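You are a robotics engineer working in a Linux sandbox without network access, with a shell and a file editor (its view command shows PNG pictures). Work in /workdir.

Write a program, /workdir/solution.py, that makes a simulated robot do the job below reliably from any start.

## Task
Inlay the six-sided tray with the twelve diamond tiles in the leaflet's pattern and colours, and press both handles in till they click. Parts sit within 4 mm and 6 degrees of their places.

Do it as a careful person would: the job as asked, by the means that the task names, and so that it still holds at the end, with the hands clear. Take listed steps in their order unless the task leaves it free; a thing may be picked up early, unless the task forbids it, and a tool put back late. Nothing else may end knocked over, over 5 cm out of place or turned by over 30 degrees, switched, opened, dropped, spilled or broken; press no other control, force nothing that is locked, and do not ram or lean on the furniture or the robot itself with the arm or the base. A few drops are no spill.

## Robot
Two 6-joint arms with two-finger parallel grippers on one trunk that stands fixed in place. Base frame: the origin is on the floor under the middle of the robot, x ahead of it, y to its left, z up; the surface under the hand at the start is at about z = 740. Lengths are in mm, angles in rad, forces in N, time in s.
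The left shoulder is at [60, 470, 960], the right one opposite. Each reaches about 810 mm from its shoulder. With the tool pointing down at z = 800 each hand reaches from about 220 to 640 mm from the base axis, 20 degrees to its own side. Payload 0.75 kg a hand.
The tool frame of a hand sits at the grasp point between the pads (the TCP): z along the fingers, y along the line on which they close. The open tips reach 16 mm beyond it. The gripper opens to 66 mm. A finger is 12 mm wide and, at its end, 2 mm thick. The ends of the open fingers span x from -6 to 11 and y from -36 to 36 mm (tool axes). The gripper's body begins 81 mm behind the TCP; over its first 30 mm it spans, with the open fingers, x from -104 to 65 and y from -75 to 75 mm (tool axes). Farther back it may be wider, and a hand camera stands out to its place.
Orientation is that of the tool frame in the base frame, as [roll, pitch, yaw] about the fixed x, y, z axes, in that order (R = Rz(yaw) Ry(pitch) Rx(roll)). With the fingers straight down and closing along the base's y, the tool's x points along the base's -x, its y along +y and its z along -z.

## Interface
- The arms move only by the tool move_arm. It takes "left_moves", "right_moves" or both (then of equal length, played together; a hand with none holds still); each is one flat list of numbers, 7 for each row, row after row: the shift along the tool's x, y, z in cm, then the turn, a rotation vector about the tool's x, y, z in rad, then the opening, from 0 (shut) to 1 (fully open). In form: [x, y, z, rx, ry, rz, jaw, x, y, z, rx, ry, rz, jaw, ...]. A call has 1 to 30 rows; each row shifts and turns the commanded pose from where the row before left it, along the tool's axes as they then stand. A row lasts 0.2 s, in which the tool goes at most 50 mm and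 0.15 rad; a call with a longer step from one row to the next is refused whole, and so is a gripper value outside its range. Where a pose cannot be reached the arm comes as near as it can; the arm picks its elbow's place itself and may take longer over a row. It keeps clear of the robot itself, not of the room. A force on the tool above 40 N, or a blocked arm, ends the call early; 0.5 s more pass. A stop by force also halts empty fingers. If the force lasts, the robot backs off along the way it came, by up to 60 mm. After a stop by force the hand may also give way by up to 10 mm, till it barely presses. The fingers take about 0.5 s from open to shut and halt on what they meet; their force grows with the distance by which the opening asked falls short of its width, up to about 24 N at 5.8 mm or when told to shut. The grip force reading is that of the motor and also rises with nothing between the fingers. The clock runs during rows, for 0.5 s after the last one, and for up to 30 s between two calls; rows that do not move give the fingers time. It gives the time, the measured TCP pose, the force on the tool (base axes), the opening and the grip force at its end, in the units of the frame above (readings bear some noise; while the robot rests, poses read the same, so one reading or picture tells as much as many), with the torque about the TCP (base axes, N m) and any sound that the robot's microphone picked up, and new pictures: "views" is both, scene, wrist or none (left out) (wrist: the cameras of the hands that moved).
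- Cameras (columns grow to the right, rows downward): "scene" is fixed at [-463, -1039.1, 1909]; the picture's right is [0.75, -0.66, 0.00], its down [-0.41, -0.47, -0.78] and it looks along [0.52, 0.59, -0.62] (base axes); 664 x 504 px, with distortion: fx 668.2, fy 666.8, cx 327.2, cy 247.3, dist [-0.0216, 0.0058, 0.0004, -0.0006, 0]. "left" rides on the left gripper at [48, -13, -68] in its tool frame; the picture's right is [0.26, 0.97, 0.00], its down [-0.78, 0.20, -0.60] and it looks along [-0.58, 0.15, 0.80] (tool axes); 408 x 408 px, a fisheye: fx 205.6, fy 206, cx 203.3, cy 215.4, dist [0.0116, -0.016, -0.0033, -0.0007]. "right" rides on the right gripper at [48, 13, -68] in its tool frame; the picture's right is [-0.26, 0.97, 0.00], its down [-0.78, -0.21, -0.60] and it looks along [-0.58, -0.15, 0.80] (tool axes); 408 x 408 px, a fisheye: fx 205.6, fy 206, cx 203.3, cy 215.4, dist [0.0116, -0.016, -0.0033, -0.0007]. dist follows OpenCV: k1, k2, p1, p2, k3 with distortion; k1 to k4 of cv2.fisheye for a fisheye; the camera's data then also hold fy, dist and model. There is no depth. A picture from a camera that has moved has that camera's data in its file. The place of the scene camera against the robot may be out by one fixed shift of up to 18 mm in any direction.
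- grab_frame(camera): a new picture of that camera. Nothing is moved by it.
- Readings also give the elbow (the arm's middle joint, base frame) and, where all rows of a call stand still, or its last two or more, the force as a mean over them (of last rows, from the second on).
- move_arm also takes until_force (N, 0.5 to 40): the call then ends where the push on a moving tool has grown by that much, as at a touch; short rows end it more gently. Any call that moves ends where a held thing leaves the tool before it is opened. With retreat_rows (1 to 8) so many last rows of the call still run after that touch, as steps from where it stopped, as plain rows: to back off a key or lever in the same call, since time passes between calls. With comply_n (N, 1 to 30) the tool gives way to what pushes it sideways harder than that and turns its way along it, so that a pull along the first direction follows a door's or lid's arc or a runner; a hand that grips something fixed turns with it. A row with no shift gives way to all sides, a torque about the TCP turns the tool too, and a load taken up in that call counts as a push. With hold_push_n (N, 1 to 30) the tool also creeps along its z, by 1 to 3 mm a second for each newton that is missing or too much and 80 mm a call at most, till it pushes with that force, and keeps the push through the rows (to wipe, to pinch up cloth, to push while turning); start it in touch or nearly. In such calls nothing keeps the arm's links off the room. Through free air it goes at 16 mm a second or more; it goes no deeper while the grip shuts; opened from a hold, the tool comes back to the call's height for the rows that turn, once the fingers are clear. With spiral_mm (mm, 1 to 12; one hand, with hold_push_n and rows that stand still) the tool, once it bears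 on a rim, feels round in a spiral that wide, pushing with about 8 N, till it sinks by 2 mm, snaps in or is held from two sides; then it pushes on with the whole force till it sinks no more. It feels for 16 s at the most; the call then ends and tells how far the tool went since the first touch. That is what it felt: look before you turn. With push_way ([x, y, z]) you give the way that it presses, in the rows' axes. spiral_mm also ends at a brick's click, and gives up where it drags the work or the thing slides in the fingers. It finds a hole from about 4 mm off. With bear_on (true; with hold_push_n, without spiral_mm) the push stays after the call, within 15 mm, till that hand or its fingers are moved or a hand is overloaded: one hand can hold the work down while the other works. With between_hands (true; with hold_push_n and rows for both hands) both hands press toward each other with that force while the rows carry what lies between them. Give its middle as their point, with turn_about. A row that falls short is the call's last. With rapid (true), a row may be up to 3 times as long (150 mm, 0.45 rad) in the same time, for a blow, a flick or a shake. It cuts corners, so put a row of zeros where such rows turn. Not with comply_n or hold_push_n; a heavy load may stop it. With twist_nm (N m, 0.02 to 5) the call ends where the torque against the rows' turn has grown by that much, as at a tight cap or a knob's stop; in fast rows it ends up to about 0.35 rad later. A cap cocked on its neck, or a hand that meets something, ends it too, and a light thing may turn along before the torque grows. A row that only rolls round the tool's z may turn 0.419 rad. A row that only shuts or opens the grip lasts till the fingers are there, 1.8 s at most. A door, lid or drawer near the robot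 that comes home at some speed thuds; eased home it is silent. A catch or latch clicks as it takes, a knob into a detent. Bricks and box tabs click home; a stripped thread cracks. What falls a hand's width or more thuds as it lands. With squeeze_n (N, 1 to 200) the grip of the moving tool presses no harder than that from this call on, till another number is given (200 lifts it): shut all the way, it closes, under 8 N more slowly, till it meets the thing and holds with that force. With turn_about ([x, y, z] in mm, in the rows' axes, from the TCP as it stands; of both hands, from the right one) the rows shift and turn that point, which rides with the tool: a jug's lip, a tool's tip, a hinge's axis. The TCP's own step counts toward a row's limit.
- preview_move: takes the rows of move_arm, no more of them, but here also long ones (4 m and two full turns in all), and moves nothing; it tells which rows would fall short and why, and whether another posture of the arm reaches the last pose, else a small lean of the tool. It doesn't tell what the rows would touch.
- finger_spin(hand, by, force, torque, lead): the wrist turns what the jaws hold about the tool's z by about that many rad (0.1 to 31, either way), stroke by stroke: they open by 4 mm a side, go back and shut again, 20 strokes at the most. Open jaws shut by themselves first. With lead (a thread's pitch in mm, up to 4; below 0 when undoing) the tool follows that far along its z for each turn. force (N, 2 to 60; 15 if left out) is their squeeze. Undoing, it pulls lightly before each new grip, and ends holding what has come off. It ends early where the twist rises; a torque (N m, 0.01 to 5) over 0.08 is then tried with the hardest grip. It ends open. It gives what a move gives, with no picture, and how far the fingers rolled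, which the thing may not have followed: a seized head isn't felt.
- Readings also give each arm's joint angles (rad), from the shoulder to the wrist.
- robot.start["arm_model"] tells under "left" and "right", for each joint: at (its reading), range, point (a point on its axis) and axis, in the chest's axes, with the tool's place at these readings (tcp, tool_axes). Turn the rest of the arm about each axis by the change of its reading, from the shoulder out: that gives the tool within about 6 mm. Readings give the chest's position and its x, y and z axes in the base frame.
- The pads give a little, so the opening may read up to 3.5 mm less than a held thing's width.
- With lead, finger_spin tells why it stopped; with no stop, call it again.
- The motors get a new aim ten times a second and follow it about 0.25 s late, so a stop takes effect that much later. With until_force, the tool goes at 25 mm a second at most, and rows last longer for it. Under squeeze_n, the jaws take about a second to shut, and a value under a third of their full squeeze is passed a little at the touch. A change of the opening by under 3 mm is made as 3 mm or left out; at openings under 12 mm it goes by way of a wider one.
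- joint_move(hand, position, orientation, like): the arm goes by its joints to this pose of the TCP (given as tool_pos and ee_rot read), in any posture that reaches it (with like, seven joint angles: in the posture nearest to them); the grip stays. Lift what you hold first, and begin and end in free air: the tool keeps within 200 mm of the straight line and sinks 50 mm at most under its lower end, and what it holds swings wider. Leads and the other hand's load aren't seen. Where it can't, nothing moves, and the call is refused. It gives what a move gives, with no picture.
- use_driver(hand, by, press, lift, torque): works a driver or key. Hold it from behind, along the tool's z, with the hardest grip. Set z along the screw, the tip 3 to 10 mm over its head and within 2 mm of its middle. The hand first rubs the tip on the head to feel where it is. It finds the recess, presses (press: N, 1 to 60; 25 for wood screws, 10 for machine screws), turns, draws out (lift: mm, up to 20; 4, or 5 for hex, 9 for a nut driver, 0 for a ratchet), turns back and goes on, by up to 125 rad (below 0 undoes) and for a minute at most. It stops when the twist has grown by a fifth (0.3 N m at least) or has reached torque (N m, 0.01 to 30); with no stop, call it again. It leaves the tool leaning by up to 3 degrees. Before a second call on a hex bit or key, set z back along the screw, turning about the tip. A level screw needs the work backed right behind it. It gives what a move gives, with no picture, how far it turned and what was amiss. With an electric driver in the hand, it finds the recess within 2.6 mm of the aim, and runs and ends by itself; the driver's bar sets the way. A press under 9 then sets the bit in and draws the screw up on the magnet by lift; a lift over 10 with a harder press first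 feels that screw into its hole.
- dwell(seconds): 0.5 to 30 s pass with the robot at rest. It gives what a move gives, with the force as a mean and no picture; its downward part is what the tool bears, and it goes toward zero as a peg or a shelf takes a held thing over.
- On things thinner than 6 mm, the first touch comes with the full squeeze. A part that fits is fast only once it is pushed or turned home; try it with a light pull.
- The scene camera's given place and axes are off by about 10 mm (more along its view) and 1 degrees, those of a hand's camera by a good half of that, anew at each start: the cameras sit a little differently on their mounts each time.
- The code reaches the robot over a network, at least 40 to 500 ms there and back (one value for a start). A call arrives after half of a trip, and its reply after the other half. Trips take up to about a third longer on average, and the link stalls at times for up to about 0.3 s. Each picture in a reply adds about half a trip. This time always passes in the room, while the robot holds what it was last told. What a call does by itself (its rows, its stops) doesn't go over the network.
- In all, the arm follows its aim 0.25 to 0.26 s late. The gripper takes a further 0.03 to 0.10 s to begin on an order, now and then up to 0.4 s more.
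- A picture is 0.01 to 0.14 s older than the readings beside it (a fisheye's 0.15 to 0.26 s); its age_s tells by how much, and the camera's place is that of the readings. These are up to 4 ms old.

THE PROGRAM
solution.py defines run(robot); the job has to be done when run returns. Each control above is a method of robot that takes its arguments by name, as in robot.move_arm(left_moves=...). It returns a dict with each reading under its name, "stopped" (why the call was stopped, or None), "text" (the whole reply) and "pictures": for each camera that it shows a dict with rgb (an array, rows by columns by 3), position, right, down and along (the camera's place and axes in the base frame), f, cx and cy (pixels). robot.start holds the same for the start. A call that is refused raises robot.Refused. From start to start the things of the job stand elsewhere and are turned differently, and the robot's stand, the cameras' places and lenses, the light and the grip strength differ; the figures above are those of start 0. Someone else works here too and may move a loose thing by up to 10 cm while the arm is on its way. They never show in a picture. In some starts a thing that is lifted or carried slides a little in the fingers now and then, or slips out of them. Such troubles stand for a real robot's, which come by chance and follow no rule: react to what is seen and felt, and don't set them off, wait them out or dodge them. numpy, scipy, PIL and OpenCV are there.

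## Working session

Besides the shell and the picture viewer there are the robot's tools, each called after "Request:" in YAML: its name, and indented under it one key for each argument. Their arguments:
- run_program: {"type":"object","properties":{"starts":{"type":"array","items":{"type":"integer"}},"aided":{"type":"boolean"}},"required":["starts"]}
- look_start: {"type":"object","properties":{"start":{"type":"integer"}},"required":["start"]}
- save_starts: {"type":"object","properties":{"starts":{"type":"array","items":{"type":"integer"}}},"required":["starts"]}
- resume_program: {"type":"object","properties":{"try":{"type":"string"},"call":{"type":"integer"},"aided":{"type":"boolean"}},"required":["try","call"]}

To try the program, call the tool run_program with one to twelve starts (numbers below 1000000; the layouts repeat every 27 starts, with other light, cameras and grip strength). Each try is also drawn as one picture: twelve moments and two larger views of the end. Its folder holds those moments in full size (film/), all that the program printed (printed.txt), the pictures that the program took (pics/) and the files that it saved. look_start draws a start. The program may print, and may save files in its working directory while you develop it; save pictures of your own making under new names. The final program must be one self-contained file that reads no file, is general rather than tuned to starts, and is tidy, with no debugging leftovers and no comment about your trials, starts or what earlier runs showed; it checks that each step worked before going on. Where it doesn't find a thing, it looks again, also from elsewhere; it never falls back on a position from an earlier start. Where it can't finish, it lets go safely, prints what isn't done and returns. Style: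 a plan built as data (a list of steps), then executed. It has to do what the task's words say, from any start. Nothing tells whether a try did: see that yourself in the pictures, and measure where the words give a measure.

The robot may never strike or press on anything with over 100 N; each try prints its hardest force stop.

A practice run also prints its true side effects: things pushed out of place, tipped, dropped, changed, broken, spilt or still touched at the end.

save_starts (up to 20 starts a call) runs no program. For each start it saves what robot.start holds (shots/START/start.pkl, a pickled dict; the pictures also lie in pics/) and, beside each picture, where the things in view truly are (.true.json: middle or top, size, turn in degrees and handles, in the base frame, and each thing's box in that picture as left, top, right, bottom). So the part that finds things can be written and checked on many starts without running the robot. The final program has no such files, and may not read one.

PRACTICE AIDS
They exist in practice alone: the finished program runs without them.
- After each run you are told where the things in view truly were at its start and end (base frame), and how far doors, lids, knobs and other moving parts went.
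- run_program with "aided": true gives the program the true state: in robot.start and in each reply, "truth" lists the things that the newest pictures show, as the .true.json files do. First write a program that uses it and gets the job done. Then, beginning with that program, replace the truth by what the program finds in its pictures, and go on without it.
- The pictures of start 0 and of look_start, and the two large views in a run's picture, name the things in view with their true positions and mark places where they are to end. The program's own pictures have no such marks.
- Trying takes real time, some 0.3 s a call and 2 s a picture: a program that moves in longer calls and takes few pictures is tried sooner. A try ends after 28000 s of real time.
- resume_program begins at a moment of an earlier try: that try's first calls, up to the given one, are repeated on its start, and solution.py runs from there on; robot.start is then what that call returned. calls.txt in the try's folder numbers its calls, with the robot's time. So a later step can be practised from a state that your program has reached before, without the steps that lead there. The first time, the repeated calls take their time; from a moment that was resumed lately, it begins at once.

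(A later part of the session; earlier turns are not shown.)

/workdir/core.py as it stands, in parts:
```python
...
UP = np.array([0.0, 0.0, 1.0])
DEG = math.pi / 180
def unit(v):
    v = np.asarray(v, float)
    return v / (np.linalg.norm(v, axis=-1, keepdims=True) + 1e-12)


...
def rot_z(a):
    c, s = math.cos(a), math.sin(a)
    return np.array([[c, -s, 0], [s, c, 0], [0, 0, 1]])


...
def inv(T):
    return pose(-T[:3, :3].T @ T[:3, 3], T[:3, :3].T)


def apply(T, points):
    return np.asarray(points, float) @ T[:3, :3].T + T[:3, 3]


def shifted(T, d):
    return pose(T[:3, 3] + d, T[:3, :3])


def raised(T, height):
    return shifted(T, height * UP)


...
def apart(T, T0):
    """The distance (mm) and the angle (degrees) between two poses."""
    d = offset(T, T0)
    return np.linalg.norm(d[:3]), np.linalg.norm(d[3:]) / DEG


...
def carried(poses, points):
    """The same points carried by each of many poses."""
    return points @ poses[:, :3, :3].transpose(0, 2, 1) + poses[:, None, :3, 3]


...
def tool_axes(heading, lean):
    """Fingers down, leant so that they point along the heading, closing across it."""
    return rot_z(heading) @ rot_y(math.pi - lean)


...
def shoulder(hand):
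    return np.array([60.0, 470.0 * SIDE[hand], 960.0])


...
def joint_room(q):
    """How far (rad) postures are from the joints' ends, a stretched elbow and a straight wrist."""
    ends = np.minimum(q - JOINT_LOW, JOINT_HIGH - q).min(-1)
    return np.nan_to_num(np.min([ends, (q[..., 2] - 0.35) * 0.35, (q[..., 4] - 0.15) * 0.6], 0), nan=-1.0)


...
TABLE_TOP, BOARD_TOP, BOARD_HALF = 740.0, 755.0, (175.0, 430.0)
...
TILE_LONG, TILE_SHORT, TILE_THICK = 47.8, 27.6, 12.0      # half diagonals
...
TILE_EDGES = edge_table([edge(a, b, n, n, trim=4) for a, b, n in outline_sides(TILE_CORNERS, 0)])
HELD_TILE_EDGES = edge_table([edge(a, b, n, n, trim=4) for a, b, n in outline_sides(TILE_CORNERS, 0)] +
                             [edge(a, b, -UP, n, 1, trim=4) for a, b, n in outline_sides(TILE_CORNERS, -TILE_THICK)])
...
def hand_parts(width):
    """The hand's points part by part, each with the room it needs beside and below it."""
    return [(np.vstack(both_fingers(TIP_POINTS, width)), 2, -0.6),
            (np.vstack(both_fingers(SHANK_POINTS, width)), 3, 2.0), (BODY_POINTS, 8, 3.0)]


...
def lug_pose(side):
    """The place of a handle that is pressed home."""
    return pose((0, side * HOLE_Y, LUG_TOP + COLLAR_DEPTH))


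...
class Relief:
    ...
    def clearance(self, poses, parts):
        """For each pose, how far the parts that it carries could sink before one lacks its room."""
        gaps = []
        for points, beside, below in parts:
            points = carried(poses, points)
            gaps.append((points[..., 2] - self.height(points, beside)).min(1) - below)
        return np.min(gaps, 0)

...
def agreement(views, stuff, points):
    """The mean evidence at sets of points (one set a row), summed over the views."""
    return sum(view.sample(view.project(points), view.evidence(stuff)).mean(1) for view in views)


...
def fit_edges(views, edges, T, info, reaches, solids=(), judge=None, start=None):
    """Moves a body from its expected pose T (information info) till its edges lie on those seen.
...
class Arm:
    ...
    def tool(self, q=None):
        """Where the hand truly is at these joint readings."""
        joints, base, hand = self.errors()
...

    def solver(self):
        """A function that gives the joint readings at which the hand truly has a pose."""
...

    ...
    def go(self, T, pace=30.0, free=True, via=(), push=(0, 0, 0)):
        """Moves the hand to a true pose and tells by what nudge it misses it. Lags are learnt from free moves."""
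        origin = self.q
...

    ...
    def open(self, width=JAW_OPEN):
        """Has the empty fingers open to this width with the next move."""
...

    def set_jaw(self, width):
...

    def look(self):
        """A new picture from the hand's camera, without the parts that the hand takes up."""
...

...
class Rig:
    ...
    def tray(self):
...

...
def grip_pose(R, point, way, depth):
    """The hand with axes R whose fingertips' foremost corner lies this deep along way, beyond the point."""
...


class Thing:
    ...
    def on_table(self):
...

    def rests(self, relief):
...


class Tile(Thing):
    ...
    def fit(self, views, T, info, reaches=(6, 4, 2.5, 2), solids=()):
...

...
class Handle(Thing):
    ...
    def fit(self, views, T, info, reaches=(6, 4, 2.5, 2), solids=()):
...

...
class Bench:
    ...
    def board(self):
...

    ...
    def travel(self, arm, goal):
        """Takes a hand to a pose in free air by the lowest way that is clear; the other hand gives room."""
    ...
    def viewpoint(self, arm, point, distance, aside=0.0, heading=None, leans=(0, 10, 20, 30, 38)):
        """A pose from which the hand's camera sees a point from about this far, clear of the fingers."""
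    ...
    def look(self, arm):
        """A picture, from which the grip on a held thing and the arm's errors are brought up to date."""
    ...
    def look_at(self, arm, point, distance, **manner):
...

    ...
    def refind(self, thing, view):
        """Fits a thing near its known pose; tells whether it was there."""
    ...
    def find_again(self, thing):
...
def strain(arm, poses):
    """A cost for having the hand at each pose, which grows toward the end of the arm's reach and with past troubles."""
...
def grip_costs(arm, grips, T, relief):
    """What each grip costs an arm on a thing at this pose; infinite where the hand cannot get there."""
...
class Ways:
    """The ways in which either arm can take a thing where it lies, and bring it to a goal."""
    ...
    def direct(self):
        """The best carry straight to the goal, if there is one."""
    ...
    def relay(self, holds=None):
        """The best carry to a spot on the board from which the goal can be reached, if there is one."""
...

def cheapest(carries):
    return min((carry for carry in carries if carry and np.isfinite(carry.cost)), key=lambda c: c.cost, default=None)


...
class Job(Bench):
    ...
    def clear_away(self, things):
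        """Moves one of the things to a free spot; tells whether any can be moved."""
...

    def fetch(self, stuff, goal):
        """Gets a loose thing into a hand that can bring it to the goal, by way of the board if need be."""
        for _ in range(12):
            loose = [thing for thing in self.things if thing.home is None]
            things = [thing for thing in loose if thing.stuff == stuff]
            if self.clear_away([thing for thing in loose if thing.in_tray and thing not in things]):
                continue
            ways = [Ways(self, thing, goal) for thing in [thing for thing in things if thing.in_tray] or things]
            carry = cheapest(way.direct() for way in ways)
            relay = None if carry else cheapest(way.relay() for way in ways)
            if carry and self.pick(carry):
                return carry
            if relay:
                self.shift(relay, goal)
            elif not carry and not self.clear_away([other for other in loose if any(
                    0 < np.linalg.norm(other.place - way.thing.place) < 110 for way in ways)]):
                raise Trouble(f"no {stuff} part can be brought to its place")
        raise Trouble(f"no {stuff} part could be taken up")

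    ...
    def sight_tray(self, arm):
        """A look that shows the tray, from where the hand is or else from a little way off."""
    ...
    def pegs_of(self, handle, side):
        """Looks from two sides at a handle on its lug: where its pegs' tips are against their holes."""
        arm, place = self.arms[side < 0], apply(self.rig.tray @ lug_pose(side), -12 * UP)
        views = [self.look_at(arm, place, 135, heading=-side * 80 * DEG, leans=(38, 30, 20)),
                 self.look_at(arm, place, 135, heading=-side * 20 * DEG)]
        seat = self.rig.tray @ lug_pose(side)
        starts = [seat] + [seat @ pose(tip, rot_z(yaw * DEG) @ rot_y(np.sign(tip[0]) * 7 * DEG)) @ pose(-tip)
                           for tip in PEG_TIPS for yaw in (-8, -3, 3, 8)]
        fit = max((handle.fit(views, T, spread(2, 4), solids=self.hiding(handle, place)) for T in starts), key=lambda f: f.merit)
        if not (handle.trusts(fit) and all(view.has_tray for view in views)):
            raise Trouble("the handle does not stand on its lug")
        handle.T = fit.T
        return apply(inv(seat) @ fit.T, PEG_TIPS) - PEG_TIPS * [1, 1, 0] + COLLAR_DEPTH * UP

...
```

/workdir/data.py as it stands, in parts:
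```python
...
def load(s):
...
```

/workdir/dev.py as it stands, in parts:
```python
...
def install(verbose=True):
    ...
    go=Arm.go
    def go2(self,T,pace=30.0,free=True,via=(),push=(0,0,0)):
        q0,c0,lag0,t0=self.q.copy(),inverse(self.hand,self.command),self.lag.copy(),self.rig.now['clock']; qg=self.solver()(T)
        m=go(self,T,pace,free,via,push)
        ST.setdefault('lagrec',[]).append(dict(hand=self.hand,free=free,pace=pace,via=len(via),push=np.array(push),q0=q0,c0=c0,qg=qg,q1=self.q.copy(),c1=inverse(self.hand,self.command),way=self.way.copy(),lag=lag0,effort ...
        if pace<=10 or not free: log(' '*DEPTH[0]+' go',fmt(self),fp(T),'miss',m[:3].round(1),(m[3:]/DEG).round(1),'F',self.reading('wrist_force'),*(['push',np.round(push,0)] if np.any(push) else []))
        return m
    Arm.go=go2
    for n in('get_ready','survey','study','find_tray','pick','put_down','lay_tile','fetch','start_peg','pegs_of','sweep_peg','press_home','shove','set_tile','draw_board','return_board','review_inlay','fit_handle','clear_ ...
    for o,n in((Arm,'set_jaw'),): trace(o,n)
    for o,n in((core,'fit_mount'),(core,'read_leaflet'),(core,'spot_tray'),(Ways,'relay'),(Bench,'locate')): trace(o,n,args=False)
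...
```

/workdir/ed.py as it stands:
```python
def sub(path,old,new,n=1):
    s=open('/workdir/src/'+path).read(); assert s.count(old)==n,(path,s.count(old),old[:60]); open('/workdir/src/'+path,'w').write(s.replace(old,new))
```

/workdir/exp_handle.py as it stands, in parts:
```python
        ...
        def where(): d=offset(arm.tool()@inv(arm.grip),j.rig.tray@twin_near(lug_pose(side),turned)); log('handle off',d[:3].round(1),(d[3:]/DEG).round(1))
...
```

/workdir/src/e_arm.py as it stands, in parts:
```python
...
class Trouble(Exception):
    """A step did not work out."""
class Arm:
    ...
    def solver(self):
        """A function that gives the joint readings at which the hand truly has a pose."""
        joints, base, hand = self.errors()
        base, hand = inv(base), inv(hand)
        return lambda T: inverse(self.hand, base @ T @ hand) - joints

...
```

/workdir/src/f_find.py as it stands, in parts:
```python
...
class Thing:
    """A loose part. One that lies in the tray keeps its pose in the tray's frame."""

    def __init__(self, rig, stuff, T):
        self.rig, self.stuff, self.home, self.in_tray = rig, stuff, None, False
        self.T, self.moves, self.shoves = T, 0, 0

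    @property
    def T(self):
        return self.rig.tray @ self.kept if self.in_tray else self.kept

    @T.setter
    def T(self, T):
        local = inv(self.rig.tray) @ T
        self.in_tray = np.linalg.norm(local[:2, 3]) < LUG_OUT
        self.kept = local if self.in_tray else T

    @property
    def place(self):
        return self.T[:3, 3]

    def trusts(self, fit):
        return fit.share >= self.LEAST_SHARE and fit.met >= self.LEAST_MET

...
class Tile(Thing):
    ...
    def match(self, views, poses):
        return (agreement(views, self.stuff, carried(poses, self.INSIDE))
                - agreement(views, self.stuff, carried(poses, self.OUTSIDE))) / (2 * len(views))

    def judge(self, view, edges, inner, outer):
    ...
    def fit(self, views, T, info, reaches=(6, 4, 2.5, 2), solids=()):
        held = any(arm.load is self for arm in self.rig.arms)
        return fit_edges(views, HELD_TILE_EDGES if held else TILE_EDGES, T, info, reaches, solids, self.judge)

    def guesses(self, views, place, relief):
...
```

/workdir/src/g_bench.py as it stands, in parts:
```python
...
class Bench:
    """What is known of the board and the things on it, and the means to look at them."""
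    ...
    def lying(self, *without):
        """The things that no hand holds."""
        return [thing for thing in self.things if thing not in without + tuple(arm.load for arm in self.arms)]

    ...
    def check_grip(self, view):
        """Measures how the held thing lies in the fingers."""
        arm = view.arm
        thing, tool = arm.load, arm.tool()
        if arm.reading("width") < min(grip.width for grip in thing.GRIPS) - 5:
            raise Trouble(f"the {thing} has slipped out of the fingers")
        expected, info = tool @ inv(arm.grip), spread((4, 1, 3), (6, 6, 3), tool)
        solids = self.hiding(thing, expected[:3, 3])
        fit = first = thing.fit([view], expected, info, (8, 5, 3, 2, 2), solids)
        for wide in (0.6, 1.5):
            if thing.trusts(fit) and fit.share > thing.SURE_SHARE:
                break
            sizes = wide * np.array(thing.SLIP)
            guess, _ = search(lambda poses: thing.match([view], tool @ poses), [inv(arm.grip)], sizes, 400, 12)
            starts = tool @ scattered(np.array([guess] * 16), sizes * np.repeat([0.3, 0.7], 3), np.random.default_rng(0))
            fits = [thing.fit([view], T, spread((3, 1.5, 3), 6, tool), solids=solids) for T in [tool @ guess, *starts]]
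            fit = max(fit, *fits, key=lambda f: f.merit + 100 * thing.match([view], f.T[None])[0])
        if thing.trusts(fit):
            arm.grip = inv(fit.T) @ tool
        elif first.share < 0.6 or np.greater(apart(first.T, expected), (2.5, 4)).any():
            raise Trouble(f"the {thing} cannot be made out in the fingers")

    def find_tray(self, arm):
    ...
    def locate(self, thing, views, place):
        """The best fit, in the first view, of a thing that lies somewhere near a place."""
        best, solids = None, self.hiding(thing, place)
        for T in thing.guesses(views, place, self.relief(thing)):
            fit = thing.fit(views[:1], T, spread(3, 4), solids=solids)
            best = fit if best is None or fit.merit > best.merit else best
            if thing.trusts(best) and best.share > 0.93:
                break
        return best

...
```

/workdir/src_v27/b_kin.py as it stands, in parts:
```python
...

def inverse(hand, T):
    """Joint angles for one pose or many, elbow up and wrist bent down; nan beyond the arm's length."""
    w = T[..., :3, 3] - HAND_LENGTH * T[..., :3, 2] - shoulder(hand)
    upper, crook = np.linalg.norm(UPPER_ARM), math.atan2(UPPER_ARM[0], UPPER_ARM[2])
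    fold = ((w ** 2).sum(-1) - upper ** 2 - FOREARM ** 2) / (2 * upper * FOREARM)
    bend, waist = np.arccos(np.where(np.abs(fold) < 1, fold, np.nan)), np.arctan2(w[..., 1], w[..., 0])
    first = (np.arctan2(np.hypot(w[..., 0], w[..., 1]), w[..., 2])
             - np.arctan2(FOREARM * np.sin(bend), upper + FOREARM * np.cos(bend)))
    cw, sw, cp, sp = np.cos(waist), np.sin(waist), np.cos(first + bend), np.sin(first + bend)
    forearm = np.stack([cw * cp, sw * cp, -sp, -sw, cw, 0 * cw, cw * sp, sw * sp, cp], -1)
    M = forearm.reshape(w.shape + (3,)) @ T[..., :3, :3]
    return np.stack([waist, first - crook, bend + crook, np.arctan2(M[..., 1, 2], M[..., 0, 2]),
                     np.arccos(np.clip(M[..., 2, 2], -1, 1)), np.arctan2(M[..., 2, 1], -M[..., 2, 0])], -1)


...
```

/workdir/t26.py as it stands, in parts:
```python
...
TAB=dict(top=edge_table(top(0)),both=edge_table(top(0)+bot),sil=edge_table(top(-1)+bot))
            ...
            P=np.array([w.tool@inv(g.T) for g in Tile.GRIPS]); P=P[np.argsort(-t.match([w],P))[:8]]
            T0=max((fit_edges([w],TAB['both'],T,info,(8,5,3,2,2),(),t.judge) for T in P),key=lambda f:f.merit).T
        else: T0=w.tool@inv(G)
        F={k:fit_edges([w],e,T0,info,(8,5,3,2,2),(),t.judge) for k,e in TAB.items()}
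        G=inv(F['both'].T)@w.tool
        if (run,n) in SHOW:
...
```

View /workdir/v/m.png

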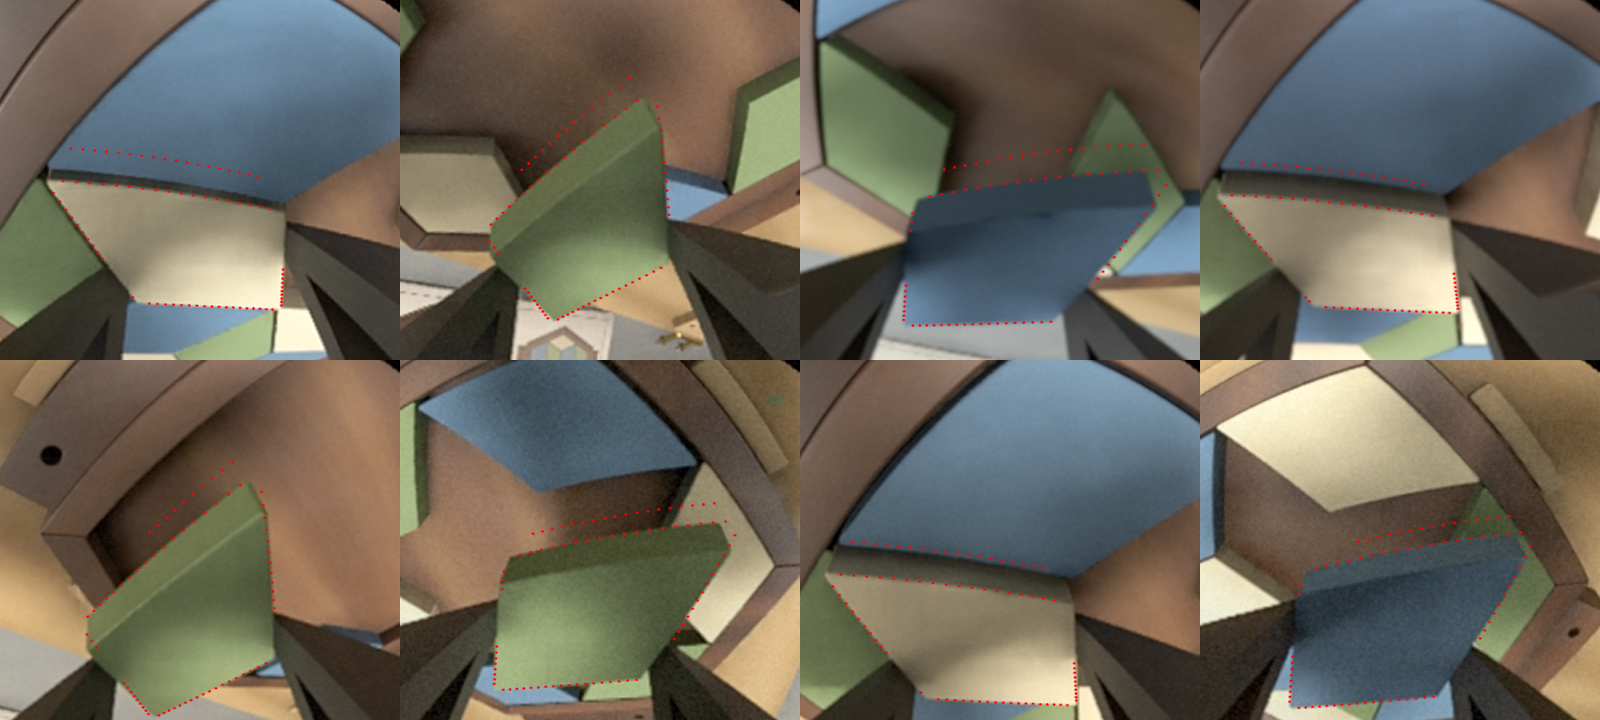

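```bash
cd /workdir && python - <<'E'
from ed import sub
sub('f_find.py','''        held = any(arm.load is self for arm in self.rig.arms)
        return fit_edges(views, HELD_TILE_EDGES if held else TILE_EDGES, T, info, reaches, solids, self.judge)
''','''        return fit_edges(views, HELD_TILE_EDGES if self.held else TILE_EDGES, T, info, reaches, solids, self.judge)
''')
sub('f_find.py','''    def trusts(self, fit):''','''    @property
    def held(self):
        return any(arm.load is self for arm in self.rig.arms)

    def trusts(self, fit):''')
sub('f_find.py','''        return (agreement(views, self.stuff, carried(poses, self.INSIDE))
                - agreement(views, self.stuff, carried(poses, self.OUTSIDE))) / (2 * len(views))
''','''        inside = np.vstack([self.INSIDE, self.INSIDE - TILE_THICK * UP]) if self.held else self.INSIDE
        return (agreement(views, self.stuff, carried(poses, inside))
                - agreement(views, self.stuff, carried(poses, self.OUTSIDE))) / (2 * len(views))
''')
sub('g_bench.py','''thing not in without + tuple(arm.load for arm in self.arms)]''','''thing not in without and not thing.held]''')
E
./build.sh; python - <<'E'
s=open('/workdir/t26.py').read()
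s=s.replace("            T0=max((fit_edges([w],TAB['both'],T,info,(8,5,3,2,2),(),t.judge) for T in P),key=lambda f:f.merit).T","            T0=max((fit_edges([w],TAB['both'],T,info,(8,5,3,2,2),(),t.judge) for T in P),key=lambda f:f.merit).T\n            arm.grip=inv(T0)@w.tool; arm.tool=lambda:w.tool; arm.reading=lambda k:46.7\n            try: Bench.check_grip(types.SimpleNamespace(hiding=lambda *a:[]),w); T0=w.tool@inv(arm.grip)\n            except Trouble: print('TROUBLE',run,n)")
open('/workdir/t26.py','w').write(s)
E
python t26.py
```

```text
029_start12 89 green [(55, 56), (55, 74), (49, 58)] [0.  5.1 0.  3.1]
029_start12 136 blue [(54, 56), (66, 73), (54, 57)] [1.8 1.3 2.1 2.6]
029_start12 157 cream [(42, 61), (56, 79), (50, 61)] [0.2 0.2 0.7 0.2]
029_start12 158 cream [(21, 61), (32, 79), (35, 61)] [1.5 0.6 1.8 3.5]
029_start12 159 cream [(25, 61), (42, 79), (35, 61)] [2.  0.1 1.2 0.3]
029_start12 160 cream [(20, 61), (35, 79), (29, 61)] [0.1 0.  0.3 0.1]
029_start12 161 cream [(26, 62), (41, 79), (35, 61)] [0.7 0.4 1.1 1.8]
029_start12 174 blue [(47, 58), (54, 75), (49, 57)] [0.5 1.1 0.7 2.6]
029_start12 184 green [(55, 57), (64, 76), (52, 57)] [2.7 1.5 1.4 3.2]
029_start14 73 green [(52, 56), (65, 75), (52, 56)] [3.3 2.3 2.5 3.3]
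029_start14 133 cream [(49, 54), (48, 72), (47, 55)] [0.  1.9 0.1 1.7]
TROUBLE 029_start14 139
029_start14 139 cream [(13, 53), (14, 72), (9, 50)] [0.6 0.3 1.1 1.1]
029_start14 140 cream [(21, 54), (22, 72), (15, 51)] [0.2 1.  0.1 2.1]
029_start14 141 cream [(18, 54), (18, 71), (13, 50)] [0.3 0.8 0.3 1.1]
029_start14 142 cream [(15, 54), (15, 72), (13, 51)] [0.4 1.  0.3 2.5]
029_start14 143 cream [(18, 53), (21, 71), (10, 50)] [0.1 0.4 0.2 1. ]
029_start14 144 cream [(16, 55), (17, 73), (11, 50)] [0.1 0.5 0.1 1.2]
029_start14 145 cream [(20, 54), (21, 72), (13, 50)] [0.5 0.7 0.5 1.8]
029_start3 65 green [(56, 58), (56, 58), (39, 41)] [0.  1.4 0.  4.3]
029_start3 83 blue [(40, 55), (52, 74), (52, 56)] [0.8 0.  0.7 0. ]
029_start3 85 blue [(44, 55), (53, 74), (53, 56)] [0.8 0.  0.9 0.1]
029_start3 86 blue [(45, 56), (53, 74), (52, 56)] [0.8 0.1 0.5 0.1]
029_start3 87 blue [(43, 56), (52, 76), (52, 56)] [1.  0.2 0.4 0.4]
029_start3 88 blue [(44, 56), (56, 75), (53, 56)] [0.7 0.2 0.5 0.3]
029_start3 110 cream [(51, 57), (51, 75), (40, 57)] [0.  2.4 0.  2. ]
029_start3 133 green [(51, 58), (51, 58), (38, 39)] [0.  1.3 0.  2.6]
029_start8 54 green [(55, 57), (62, 75), (50, 56)] [4.2 2.7 3.3 4.5]
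029_start8 72 green [(58, 60), (58, 60), (40, 40)] [0.  1.7 0.  2.4]
TROUBLE 029_start8 82
029_start8 82 green [(39, 58), (45, 76), (25, 40)] [0.1 2.8 0.1 3.3]
029_start8 83 green [(33, 58), (69, 76), (33, 56)] [ 2.4  2.2 10.4 14. ]
029_start8 84 green [(53, 58), (54, 76), (37, 58)] [0.  0.2 0.  0.1]
029_start8 92 blue [(48, 53), (50, 71), (34, 55)] [0.1 0.4 0.1 0.3]
029_start8 94 blue [(51, 53), (51, 71), (41, 55)] [0.  3.3 0.  2. ]
029_start8 114 cream [(52, 57), (53, 75), (41, 57)] [0.1 1.7 0.1 1. ]
029_start8 123 cream [(52, 57), (52, 75), (40, 58)] [0.  1.4 0.  1.6]
029_start8 132 blue [(45, 57), (46, 73), (32, 56)] [0.1 1.7 0.1 2.3]
029_start8 133 blue [(46, 57), (48, 75), (34, 57)] [0.  1.3 0.1 1.8]
029_start8 134 blue [(38, 56), (41, 75), (37, 57)] [0.4 1.1 0.7 1. ]
029_start8 142 green [(53, 55), (54, 76), (55, 57)] [3.3 1.4 2.  3.7]
[[ 0.33  0.29  0.26 39.    0.    0.    0.    0.  ]
 [ 0.75  0.7   0.72 40.    0.    0.    0.    0.  ]
 [ 0.95  0.93  0.95 56.    0.1   0.32  0.14  0.56]
 [ 0.98  0.98  0.98 59.    0.89  1.15  0.85  2.16]
 [ 1.    0.99  1.   61.    2.37  2.41  2.07  3.49]]
```

```bash
cd /workdir && python - <<'E'
from ed import sub
sub('g_bench.py','''        fit = first = thing.fit(''','''        fit = thing.fit(''')
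sub('g_bench.py','''        if thing.trusts(fit):
            arm.grip = inv(fit.T) @ tool
        elif first.share < 0.6 or np.greater(apart(first.T, expected), (2.5, 4)).any():
            raise Trouble(f"the {thing} cannot be made out in the fingers")
''','''        if not (thing.trusts(fit) or fit.share > 0.6 and np.less(apart(fit.T, expected), (2.5, 4)).all()):
            raise Trouble(f"the {thing} cannot be made out in the fingers")
        arm.grip = inv(fit.T) @ tool
''')
sub('b_kin.py','''def inverse(hand, T):
    """Joint angles for one pose or many, elbow up and wrist bent down; nan beyond the arm's length."""''','''def inverse(hand, T, least_bend=0.0):
    """Joint angles for one pose or many, elbow up and wrist bent down; nan well beyond the arm's length."""''')
sub('b_kin.py','''    bend, waist = np.arccos(np.where(np.abs(fold) < 1, fold, np.nan)), np.arctan2(w[..., 1], w[..., 0])
''','''    bend = np.where(np.abs(fold) < 1.06, np.arccos(np.clip(fold, -1, math.cos(least_bend))), np.nan)
    waist = np.arctan2(w[..., 1], w[..., 0])
''')
sub('e_arm.py','''inverse(self.hand, base @ T @ hand) - joints''','''inverse(self.hand, base @ T @ hand, 0.19) - joints''')
E
./build.sh; awk '/> fit_handle/{f=1} f' runs/029_start14/log.txt | cut -c1-175 | grep -v -E 'set_jaw|tray view|clear_away|refind view[0-9]* (blue|cream|green)| go |find_tray|spot_tray|> study|< study' | head -90
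```

```text
1430 > fit_handle  left
1430  > fetch 
1430   < relay  = <3.23 brass(670.4,-312.5,747.6 y97.2 t48.5) R w14/26 c2.00 tool-tilt8 ->(353.3,156.9,761.2 y120.4 t88.5)> 
1430   < relay  = <1.73 brass(658.1,388.5,746.3 y-94.3 t89.7) L w8/22 c0.73 tool-tilt20 ->(491.7,358.0,761.2 y0.4 t88.5)> 
1430   > pick  <1.73 brass(658.1,388.5,746.3 y-94.3 t89.7) L w8/22 c0.73 tool-tilt20 ->(491.7,358.0,761.2 y0.4 t88.5)>
1436     refind view171 brass(657.4,389.5,746.2 y-94.3 t88.9) True (165, 202) [-0.7  0.9 -0.1] [-0.2 -0.8 -0. ]
1440     refind view172 brass(657.4,389.4,747.3 y-93.6 t89.7) True (136, 193) [ 0.  -0.   1.1] [1.1 1.4 0.7]
1448   < pick  = True 
1449    grip view173 shift(tool) [ 2.7 -1.4  3.9] turn [-13.3   6.5   1.9] (58, 140) 35 (83, 138) w 7.3
1449   > put_down  L (493.7,102.8,809.2 y0.4 t0.0)
1449    < relay  = <0.87 brass(652.4,389.1,774.4 y-91.9 t82.0) L w7/16.3 c0.00 tool-tilt18 ->(511.7,358.2,761.2 y0.4 t88.5)> 
1470   > pick  <1.08 brass(512.7,358.1,765.3 y0.3 t88.4) L w12/24 c0.25 tool-tilt22 ->(493.7,102.8,809.2 y0.4 t0.0)>
1492     refind view174 brass(512.2,361.0,763.1 y-2.1 t89.4) True (148, 205) [-0.5  2.9 -2.2] [-2.2 -0.5 -2.4]
1495     refind view175 brass(511.4,360.6,762.6 y-2.0 t87.4) True (110, 150) [-0.8 -0.4 -0.5] [-2.1 -0.9  0.1]
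1507   < pick  = True 
1507  < fetch  = <1.08 brass(511.4,360.6,762.6 y-2.0 t87.4) L w12/24 c0.25 tool-tilt17 ->(493.7,102.8,809.2 y0.4 t0.0)> [3.4s]
1507  > start_peg  <1.08 brass(511.4,360.6,762.6 y-2.0 t87.4) L w12/24 c0.25 tool-tilt17 ->(493.7,102.8,809.2 y0.4 t0.0)> 1.00
1525    grip view176 shift(tool) [0.6 0.  0.8] turn [ 0.9 -1.9 -0.4] (95, 110) 1 (95, 110) w 11.9
1528    grip view177 shift(tool) [-0.1 -0.   0.4] turn [ 1.4 -0.7  0.4] (95, 111) 1 (95, 111) w 11.9
1531    grip view178 shift(tool) [ 0.   0.  -0.2] turn [ 0.3 -0.4  0.1] (91, 110) 1 (91, 110) w 11.9
1540    grip view179 shift(tool) [-0.2 -0.2 -1.3] turn [ 1.9  4.5 -0.1] (76, 106) 35 (76, 106) w 11.9
1540 STROKE 0 179 [-0.6 -1.  -0.3] [-0.6 -0.4  0. ]
1552    grip view180 shift(tool) [-0.4 -0.2  0.3] turn [7.8 2.5 0.2] (78, 105) 35 (78, 105) w 11.9
1552 STROKE 0 180 [-0.3  1.6 -0. ] [-0.3  1.7  0. ]
1555  ! start_peg Trouble('the handle has turned too far in the fingers')
1555 ! fit_handle Trouble('the handle has turned too far in the fingers')
1558 > put_down  L
1558  < relay  = <0.11 brass(495.8,98.3,815.5 y1.6 t7.9) L w12/20.7 c0.00 tool-tilt75 ->(413.3,237.1,761.2 y90.4 t88.5)> 
1583 > survey 
1623   < locate  = fit(671.2,-313.8,747.8 y96.2 t50.0) 133/158 
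1632   < locate  = fit(414.0,237.6,763.2 y90.3 t88.5) 162/210 
1632 > review_inlay 
1643 > fit_handle  left
1643  > fetch 
1643   > pick  <0.63 brass(414.0,237.6,763.2 y90.3 t88.5) L w12/24 c0.05 tool-tilt29 ->(493.3,101.6,809.2 y0.4 t0.0)>
1652     refind view193 brass(415.6,237.8,762.8 y90.6 t89.8) True (166, 193) [ 1.6  0.2 -0.4] [-2.2  1.2  0.3]
1655     refind view194 brass(416.6,238.1,763.4 y91.4 t88.7) True (137, 167) [1.  0.3 0.6] [-0.9 -1.1  0.8]
1668 STOP stopped in row 10 (left hand): the held thing left the tool; the commanded pose is now the measured one
1668   ! pick Trouble('a move was stopped: stopped in row 10 (left hand): the held thing left the tool; the commanded pose is now the measured one')
1668  ! fetch Trouble('a move was stopped: stopped in row 10 (left hand): the held thing left the tool; the commanded pose is now the measured one')
1668 ! fit_handle Trouble('a move was stopped: stopped in row 10 (left hand): the held thing left the tool; the commanded pose is now the measured one')
1680 > survey 
1721   < locate  = fit(672.3,-313.0,747.0 y96.7 t50.6) 122/138 
1731   < locate  = fit(410.3,237.4,763.6 y95.8 t88.6) 167/209 
1731 > review_inlay 
1758 > fit_handle  left
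1758  > fetch 
1758   > pick  <0.88 brass(410.3,237.4,763.6 y95.8 t88.6) L w12/24 c0.17 tool-tilt22 ->(493.3,101.8,809.2 y0.4 t0.0)>
1771     refind view209 brass(411.1,237.5,763.1 y96.0 t89.0) True (181, 201) [ 0.8  0.1 -0.5] [-1.8  0.2  0.2]
1774     refind view210 brass(412.1,237.7,763.4 y96.6 t88.5) True (135, 163) [1.  0.2 0.3] [-0.9 -0.6  0.6]
1786   < pick  = True 
1786  < fetch  = <0.88 brass(412.1,237.7,763.4 y96.6 t88.5) L w12/24 c0.17 tool-tilt20 ->(493.3,101.8,809.2 y0.4 t0.0)> 
1786  > start_peg  <0.88 brass(412.1,237.7,763.4 y96.6 t88.5) L w12/24 c0.17 tool-tilt20 ->(493.3,101.8,809.2 y0.4 t0.0)> 1.00
1798    grip view211 shift(tool) [ 0.  -0.6  2.2] turn [-3.1 -1.1  0.1] (81, 108) 35 (82, 110) w 11.9
1804    grip view212 shift(tool) [ 0.1 -0.1  0.2] turn [-0.3 -0.4  0.4] (78, 105) 18 (84, 108) w 11.9
1807    grip view213 shift(tool) [ 0.  -0.1 -0.3] turn [ 0.1  0.6 -0.3] (73, 108) 35 (76, 107) w 11.9
1817    grip view214 shift(tool) [ 0.1 -0.3 -0.5] turn [-1.   0.6  0.2] (70, 100) 35 (70, 100) w 11.9
1817 STROKE 0 214 [ 0.2  0.1 -5.4] [-1.7  4.3  0. ]
1826  > pegs_of  brass(490.3,101.9,809.2 y0.2 t4.1) 1.00
1839  ! pegs_of Trouble('the handle does not stand on its lug')
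1839 ! fit_handle Trouble('the handle does not stand on its lug')
1844 > survey 
1885   < locate  = fit(672.0,-312.9,747.2 y96.3 t50.5) 109/138 
1900   < locate  = fit(493.5,103.2,806.8 y0.3 t2.7) 42/71 
1908   < locate  = fit(493.7,101.3,807.8 y-178.9 t3.6) 62/93 
1908 > review_inlay 
1931 > fit_handle  left
1931  > pegs_of  brass(493.6,101.4,807.8 y-178.9 t3.6) 1.00
1949  ! pegs_of Trouble('the handle does not stand on its lug')
1949 ! fit_handle Trouble('the handle does not stand on its lug')
1954 > survey 
1995   < locate  = fit(671.4,-312.5,748.2 y96.8 t50.1) 112/133 
2010   < locate  = fit(493.5,103.0,806.4 y0.6 t3.1) 43/70 
2019   < locate  = fit(494.6,101.3,806.7 y1.4 t1.4) 60/87 
2019 > review_inlay 
2024 > fit_handle  left
2024  > pegs_of  brass(494.6,101.3,806.7 y1.4 t1.4) 1.00
2041  < pegs_of  = [[-0.6, 1.0, -5.9], [-0.6, 0.1, -7.4]] 
2041  > press_home  1.00
2060 SOUND heard: snap
2063 CHECKPOINT fit_handleright call 858
2063 > fit_handle  right
2063  > fetch 
2063   < relay  = <3.02 brass(671.4,-312.5,748.2 y96.8 t50.1) R w14/26 c2.00 tool-tilt10 ->(456.8,-343.7,761.2 y30.4 t88.5)> 
2063   > pick  <3.02 brass(671.4,-312.5,748.2 y96.8 t50.1) R w14/26 c2.00 tool-tilt10 ->(456.8,-343.7,761.2 y30.4 t88.5)>
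2069     refind view252 brass(671.5,-313.0,747.6 y96.4 t49.7) True (130, 147) [ 0.1 -0.5 -0.6] [ 0.3  0.4 -0.4]
2073     refind view253 brass(671.3,-313.2,747.9 y96.2 t50.8) True (93, 114) [-0.1 -0.1  0.3] [-0.3 -1.1 -0.2]
2081 STOP stopped in row 10 (right hand): the held thing left the tool; the commanded pose is now the measured one
2081   ! pick Trouble('a move was stopped: stopped in row 10 (right hand): the held thing left the tool; the commanded pose is now the measured one')
2081  ! fetch Trouble('a move was stopped: stopped in row 10 (right hand): the held thing left the tool; the commanded pose is now the measured one')
```

```bash
cd /workdir && awk '($1>=1826 && $1<=1839) || ($1>=1931 && $1<=1949) || ($1>=2024 && $1<=2041)' runs/029_start14/log.txt | cut -c1-120 | grep -E 'tray view|pegs'; python show.py 029_start14 215,216,232,233 1.0
```

```text
1826  > pegs_of  brass(490.3,101.9,809.2 y0.2 t4.1) 1.00
1832    tray view215 155 211 [-0.3 -0.1 -0. ] [ 0.1   0.12 -0.09]
1839  ! pegs_of Trouble('the handle does not stand on its lug')
1931   tray view232 194 207 [-0.   0.1 -0.1] [-0.06 -0.03  0.03]
1931  > pegs_of  brass(493.6,101.4,807.8 y-178.9 t3.6) 1.00
1942    tray view233 158 210 [-0.3  0.3 -0.1] [ 0.06  0.14 -0.04]
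1949  ! pegs_of Trouble('the handle does not stand on its lug')
2024   tray view248 146 158 [ 0.5 -0.  -0.1] [-0.03 -0.06  0.06]
2024  > pegs_of  brass(494.6,101.3,806.7 y1.4 t1.4) 1.00
2031    tray view249 159 192 [-0.3  0.1  0. ] [ 0.06  0.09 -0.09]
2041    tray view250 84 99 [ 0.2 -0.1  0.1] [-0.01 -0.01 -0.05]
2041  < pegs_of  = [[-0.6, 1.0, -5.9], [-0.6, 0.1, -7.4]] 
```

View /workdir/v/m.png

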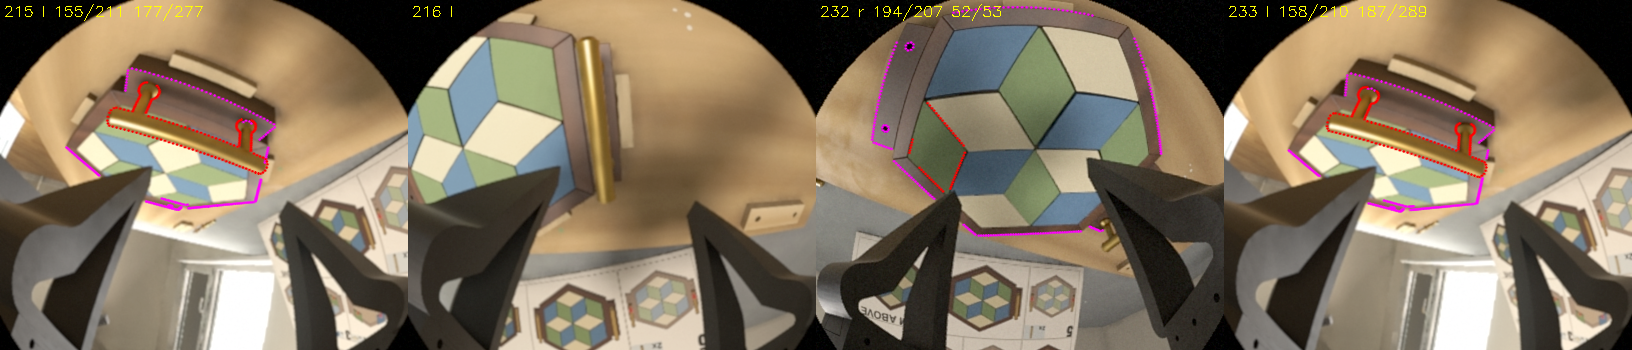

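```bash
cd /workdir && grep -n -E "def grip_pose|def tool_axes|def hand_parts|class Relief|def both_fingers" src/*.py; grep -h -A8 "def grip_pose" src/*.py; grep -h -A5 "def tool_axes" src/*.py;  grep -h -B16 -A12 "def hand_parts" src/*.py; grep -h -A50 "class Relief" src/c_shapes.py; cat fake.py
```

```text
src/a_geom.py:112:def tool_axes(heading, lean):
src/c_shapes.py:191:def both_fingers(points, width):
src/c_shapes.py:213:def hand_parts(width):
src/c_shapes.py:281:class Relief:
src/f_find.py:93:def grip_pose(R, point, way, depth):
def grip_pose(R, point, way, depth):
    """The hand with axes R whose fingertips' foremost corner lies this deep along way, beyond the point."""
    tips = point + way * (depth - TIP_HALF * abs(R[:, 0] @ way))
    return pose(tips - TIP * R[:, 2], R)


class Thing:
    """A loose part. One that lies in the tray keeps its pose in the tray's frame."""

def tool_axes(heading, lean):
    """Fingers down, leant so that they point along the heading, closing across it."""
    return rot_z(heading) @ rot_y(math.pi - lean)

    a, b = np.triu_indices(len(corners), 1)
    return np.unique(np.linspace(corners[a], corners[b], count).reshape(-1, 3).round(1), axis=0)


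def box_points(xs, ys, zs, count=7):
    points = np.array(list(itertools.product(*(np.linspace(*ends, count) for ends in (xs, ys, zs)))))
    return points[((points == points.min(0)) | (points == points.max(0))).sum(1) > 0]


FINGER_POINTS = hull_points(FINGER_END, 13)
TIP_POINTS = FINGER_POINTS[FINGER_POINTS[:, 2] > TIP - 10]
SHANK_POINTS = np.vstack([FINGER_POINTS[FINGER_POINTS[:, 2] <= TIP - 10][::2], hull_points(FINGER_ROOT, 3)])
BODY_POINTS = np.vstack([box_points((-40, 28), (-76, 76), (-105, -76), 5), box_points((-108, -30), (-40, 40), (-160, -81), 4),
                         box_points((25, 62), (-35, 35), (-105, -55), 3), box_points((-50, 50), (-50, 50), (-240, -111), 4)])


def hand_parts(width):
    """The hand's points part by part, each with the room it needs beside and below it."""
    return [(np.vstack(both_fingers(TIP_POINTS, width)), 2, -0.6),
            (np.vstack(both_fingers(SHANK_POINTS, width)), 3, 2.0), (BODY_POINTS, 8, 3.0)]


# A slot of the pattern is named by its bearing from the tray's middle: the outer ones lie
# in the tray's corners, the inner ones make a star between them.
OUTER_RADIUS, INNER_RADIUS, TILE_LEVEL = 84.5, 48.8, FLOOR + TILE_THICK
SLOTS = (60, -60, 180, 0, 120, -120, 30, -30, 90, -90, 150, -150)          # in the leaflet's order
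COLOURS, LIES = ("blue", "green", "cream"), (30, 90, 150)


class Relief:
    """The height of whatever stands on the table, millimetre by millimetre."""
    CORNER, SIZE = np.array([100, -850]), np.array([1100, 1700])

    def __init__(self, faces):
        self.layers = {0: np.full(self.SIZE, TABLE_TOP, np.float32)}
        for face in faces:
            outline = face[:, :2] - self.CORNER
            low, high = (np.clip(ends, 0, self.SIZE - 1).astype(int) for ends in (outline.min(0), outline.max(0) + 2))
            if (high > low).all():
                mask = np.zeros(high - low, np.uint8)
                cv2.fillConvexPoly(mask, np.round((outline - low)[:, ::-1]).astype(np.int32), 1)
                a, b, c = np.linalg.lstsq(np.c_[outline - low, np.ones(len(face))], face[:, 2], rcond=None)[0]
                rows, cols = np.indices(mask.shape)
                patch = self.layers[0][low[0]:high[0], low[1]:high[1]]
                np.maximum(patch, mask * np.minimum(a * rows + b * cols + c, face[:, 2].max()), out=patch)

    def height(self, points, room=0):
        """The greatest height within this distance of each point."""
        if room not in self.layers:
            self.layers[room] = cv2.dilate(self.layers[0], np.ones((2 * room + 1, 2 * room + 1), np.uint8))
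        cells = np.clip(np.round(points[..., :2] - self.CORNER).astype(int), 0, self.SIZE - 1)
        return self.layers[room][cells[..., 0], cells[..., 1]]

    def clearance(self, poses, parts):
        """For each pose, how far the parts that it carries could sink before one lacks its room."""
        gaps = []
        for points, beside, below in parts:
            points = carried(poses, points)
            gaps.append((points[..., 2] - self.height(points, beside)).min(1) - below)
        return np.min(gaps, 0)

    def rested(self, poses, points, radii=0.0):
        """The poses let down, or lifted, till the points that they carry just touch."""
        points, poses = carried(poses, points), poses.copy()
        poses[:, 2, 3] -= (points[..., 2] - radii - self.height(points)).min(1)
        return poses
import pickle,types
from core import *
from tr import truth
def handle_pose(x,flip=0):
    """truth: yaw 0 = bar along y; centre of bounding box"""
    best=None
    for s in (1,-1):
        R=rot_z((x['yaw']-90)*DEG)@rot_x(s*x['tilt']*DEG)
        T=pose(np.array(x['centre'])+R@np.array([0,0,16.5]),R)
        if s==(1 if not flip else -1): best=T
    return best
def make(s,pull=0,flip=0):
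    robot=types.SimpleNamespace(start=pickle.load(open(f'/workdir/shots/{s}/start.pkl','rb')))
    j=Job(robot); T=truth(s); tr=[x for x in T if x['name']=='six-sided tray'][0]
    j.rig.state[:3]=[tr['centre'][0]-pull,tr['centre'][1],0]; j.leaflet=flat_pose(tr['centre'][0]+290,tr['centre'][1],740,0)
    for x in T:
        if 'tile' in x['name']: j.things.append(Tile(j.rig,x['name'].split()[0],flat_pose(x['centre'][0]-pull,x['centre'][1],x['centre'][2]+6,x['yaw']*DEG)))
        if 'handle' in x['name']:
            rel=j.relief(); c=[shifted(handle_pose(x,f),(-pull,0,0)) for f in (0,1)]
            def misfit(T):
                P=apply(T,Handle.POINTS); g=P[:,2]-Handle.RADII-rel.height(P); bar=np.abs(Handle.POINTS[:,2])<1
                return abs(g.min())+abs(g[~bar&(Handle.POINTS[:,2]<-20)].min())*.3+abs(g[bar].min())*.3
            c.sort(key=misfit); T=c[flip] if misfit(c[1])-misfit(c[0])<1 else c[0]
            j.things.append(Handle(j.rig,'brass',T))
    return j
```

```bash
cd /workdir && python - <<'E'
from ed import sub
sub('h_plan.py','''def cheapest(carries):''','''def best_drag(bench, thing):
    """How to push a thing along to where it can be taken, if at all: an arm, its shut hand, its shift, the thing's."""
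    points, others, relief = apply(thing.T, thing.POINTS), bench.relief(thing), bench.relief()
    middle, options = np.r_[points[:, :2].mean(0), (points[:, 2] - thing.RADII).min()], []
    middle[2] = TABLE_TOP if thing.on_table() else BOARD_TOP
    for arm, bearing, distance in itertools.product(bench.arms, range(0, 360, 30), (30, 55)):
        way, radial = rot_z(bearing * DEG)[:, 0], math.atan2(*(middle - shoulder(arm.hand))[1::-1])
        if (others.height(points + np.linspace(0, distance + 10, 9)[:, None, None] * way) > others.height(points) + 1).any():
            continue
        T = thing.rests(others)(shifted(thing.T, distance * way)[None])[0]
        cost = (grip_costs(arm, thing.GRIPS, T, others) + [grip.cost for grip in thing.GRIPS]).min()
        for lean in range(0, 61, 10) if np.isfinite(cost) else ():
            hand = grip_pose(tool_axes(radial, lean * DEG), middle, -UP, -1)
            behind = np.array([shifted(hand, -gap * way) for gap in range(0, 90, 2)])
            blocked_till = np.flatnonzero(relief.clearance(behind[:-4], hand_parts(0)) < 0).max(initial=0)
            path = np.array([shifted(behind[blocked_till + 3], run * way) for run in np.linspace(0, distance + 6, 9)])
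            if others.clearance(path, hand_parts(0)).min() >= 0:
                ease = strain(arm, np.array([path[0], raised(path[0], 60), path[-1]])).max() + 0.3 * (lean / 40) ** 2
                options.append((cost + ease + distance / 300, arm, path[0], path[-1], T))
    best = min(options, key=lambda option: option[0], default=(np.inf,))
    return best[1:] if np.isfinite(best[0]) else None


def cheapest(carries):''')
sub('h_plan.py','''    middle, options = np.r_[points[:, :2].mean(0), (points[:, 2] - thing.RADII).min()], []
    middle[2] = TABLE_TOP if thing.on_table() else BOARD_TOP
''','''    middle, options = np.r_[points[:, :2].mean(0), TABLE_TOP if thing.on_table() else BOARD_TOP], []
''')
sub('h_plan.py','''an arm, its shut hand, its shift, the thing's."""''','''an arm, its shut hand's way, the end."""''')
sub('h_plan.py','''arm, path[0], path[-1], T))''','''arm, path, T))''')
sub('i_job.py','''    def fetch(self, stuff, goal):''','''    def drag(self, thing):
        """Pushes a thing that cannot be taken to where it can; tells whether there is a way to."""
        plan, planned = best_drag(self, thing), thing.T
        if plan is None:
            return False
        arm, path, end = plan
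        arm.open()
        self.travel(arm, raised(path[0], 60))
        if self.refind(thing, self.look(arm)):
            first, last = (shifted(T, (thing.T - planned)[:3, 3] * [1, 1, 0] - 2 * UP) for T in path[[0, -1]])
            arm.set_jaw(0)
            for height in (30, 18):
                arm.go(raised(first, height), 10)
            if arm.go(first, 6, free=False)[2] > -7:
                arm.go(last, 4, free=False)
                thing.T = end
            arm.go(raised(arm.tool(), 50), 15, via=[shifted(arm.tool(), 5 * unit((first - last)[:3, 3]))])
        self.find_again(thing)
        return True

    def fetch(self, stuff, goal):''')
sub('i_job.py','''            elif not carry and not self.clear_away([other for other in loose if any(
                    0 < np.linalg.norm(other.place - way.thing.place) < 110 for way in ways)]):
                raise''','''            elif not (carry or self.clear_away(crowd) or any(self.drag(way.thing) for way in ways)):
                raise''')
sub('i_job.py','''            relay = None if carry else cheapest(way.relay() for way in ways)
''','''            relay = None if carry else cheapest(way.relay() for way in ways)
            crowd = [other for other in loose if any(0 < np.linalg.norm(other.place - way.thing.place) < 110 for way in ways)]
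''')
sub('i_job.py','''        arm, place = self.arms[side < 0], apply(self.rig.tray @ lug_pose(side), -12 * UP)
        views = [self.look_at(arm, place, 135, heading=-side * 80 * DEG, leans=(38, 30, 20)),
                 self.look_at(arm, place, 135, heading=-side * 20 * DEG)]
''','''        arm, place, views = self.arms[side < 0], apply(self.rig.tray @ lug_pose(side), -12 * UP), []
        arm.open()
        for manner in (dict(heading=-side * 80 * DEG, leans=(38, 30, 20)), dict(heading=-side * 20 * DEG, aside=0.3 * side)):
            self.travel(arm, self.viewpoint(arm, place, 135, **manner))
            views.append(self.sight_tray(arm))
''')
sub('i_job.py','''        if not (handle.trusts(fit) and all(view.has_tray for view in views)):''','''        if not handle.trusts(fit):''')
s=open('dev.py').read()
s=s.replace("'fit_handle','clear_away')","'fit_handle','clear_away','drag')")
open('dev.py','w').write(s)
E
./build.sh; cat > t27.py <<'E'
import pickle,time
from core import *
j,n=pickle.load(open('runs/029_start3/cp_fit_handleright.pkl','rb')); print(n)
h=[t for t in j.things if isinstance(t,Handle) and t.home is None][0]; print(h.T.round(2))
t=time.time(); p=best_drag(j,h); print(time.time()-t)
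arm,path,end=p; print(arm.hand,path[0].round(2),path[-1][:3,3],end[:3,3])
h.T=end; w=Ways(j,h,raised(j.rig.tray@lug_pose(-1),4)); c=w.direct() or w.relay(); print(c.cost,c.grip.cost,c.grip.width)
for side in(1,-1):
    arm=j.arms[side<0]; place=apply(j.rig.tray @ lug_pose(side), -12 * UP)
    for a in (0,.3*side,-.3*side):
        T=j.viewpoint(arm,place,135,heading=-side*20*DEG,aside=a); print(side,a,((T@arm.mount)[:3,3]-place).round(0))
E
python t27.py
```

```text
586
[[-0.0000e+00  1.0000e-02 -1.0000e+00  7.1842e+02]
 [-1.0000e+00  3.0000e-02  0.0000e+00 -2.1082e+02]
 [ 3.0000e-02  1.0000e+00  1.0000e-02  7.4841e+02]
 [ 0.0000e+00  0.0000e+00  0.0000e+00  1.0000e+00]]
0.40619492530822754Traceback (most recent call last):
  File "/workdir/t27.py", line 6, in <module>
    arm,path,end=p; print(arm.hand,path[0].round(2),path[-1][:3,3],end[:3,3])
    ^^^^^^^^^^^^
TypeError: cannot unpack non-iterable NoneType object
```

```bash
cd /workdir && cat > t28.py <<'E'
import pickle,time
from core import *
j,n=pickle.load(open('runs/029_start3/cp_fit_handleright.pkl','rb'))
thing=[t for t in j.things if isinstance(t,Handle) and t.home is None][0]; arm=j.arms[1]
points, others, relief = apply(thing.T, thing.POINTS), j.relief(thing), j.relief()
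print(j.board[:3,3],j.leaflet[:3,3],[others.height(np.array([x,-211.])) for x in range(620,800,20)])
middle=np.r_[points[:, :2].mean(0),740]; radial=math.atan2(*(middle - shoulder(arm.hand))[1::-1])
for bearing in (180,210,240):
  for distance in (30,55):
    way=rot_z(bearing*DEG)[:,0]
    hit=(others.height(points + np.linspace(0, distance + 10, 9)[:, None, None] * way) > others.height(points) + 1).any()
    T = thing.rests(others)(shifted(thing.T, distance * way)[None])[0]
    cost = (grip_costs(arm, thing.GRIPS, T, others) + [grip.cost for grip in thing.GRIPS]).min()
    out=[]
    for lean in (40,50,60,70):
        hand = grip_pose(tool_axes(radial, lean * DEG), middle, -UP, -1)
        behind = np.array([shifted(hand, -gap * way) for gap in range(0, 90, 2)])
        b = np.flatnonzero(relief.clearance(behind[:-4], hand_parts(0)) < 0).max(initial=0)
        path = np.array([shifted(behind[b + 3], run * way) for run in np.linspace(0, distance + 6, 9)])
        out.append((lean,int(b),round(float(others.clearance(path,hand_parts(0)).min()),1),round(float(joint_room(arm.solver()(path[0]))),2)))
    print(bearing,distance,hit,round(cost,2),out)
E
python t28.py
```

```text
[462.16817419  80.11834679 755.        ] [926.10412672  27.96008456 734.12963565] [np.float32(755.0), np.float32(755.0), np.float32(740.0), np.float32(740.0), np.float32(740.0), np.float32(740.0), np.float32(740.0), np.float32(740.0), np.float32(740.0)]
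180 30 False 0.53 [(40, 11, -11.1, -0.14), (50, 40, 0.1, -1.0), (60, 40, -15.7, -1.0), (70, 40, -31.1, -0.28)]
180 55 False 1.11 [(40, 11, -11.1, -0.14), (50, 40, 0.1, -1.0), (60, 40, -18.2, -1.0), (70, 40, -41.0, -0.28)]
210 30 False 0.5 [(40, 12, -11.1, -0.14), (50, 40, 0.1, -1.0), (60, 40, -15.7, -1.0), (70, 40, -31.1, -1.0)]
210 55 False 0.72 [(40, 12, -11.1, -0.14), (50, 40, -14.9, -1.0), (60, 40, -18.2, -1.0), (70, 40, -41.0, -1.0)]
240 30 False 0.61 [(40, 32, 0.9, -1.0), (50, 36, -14.9, -1.0), (60, 40, -18.2, -0.23), (70, 40, -37.5, -0.26)]
240 55 False 0.4 [(40, 32, 0.9, -1.0), (50, 36, -14.9, -1.0), (60, 40, -30.7, -0.23), (70, 40, -46.1, -0.26)]
```

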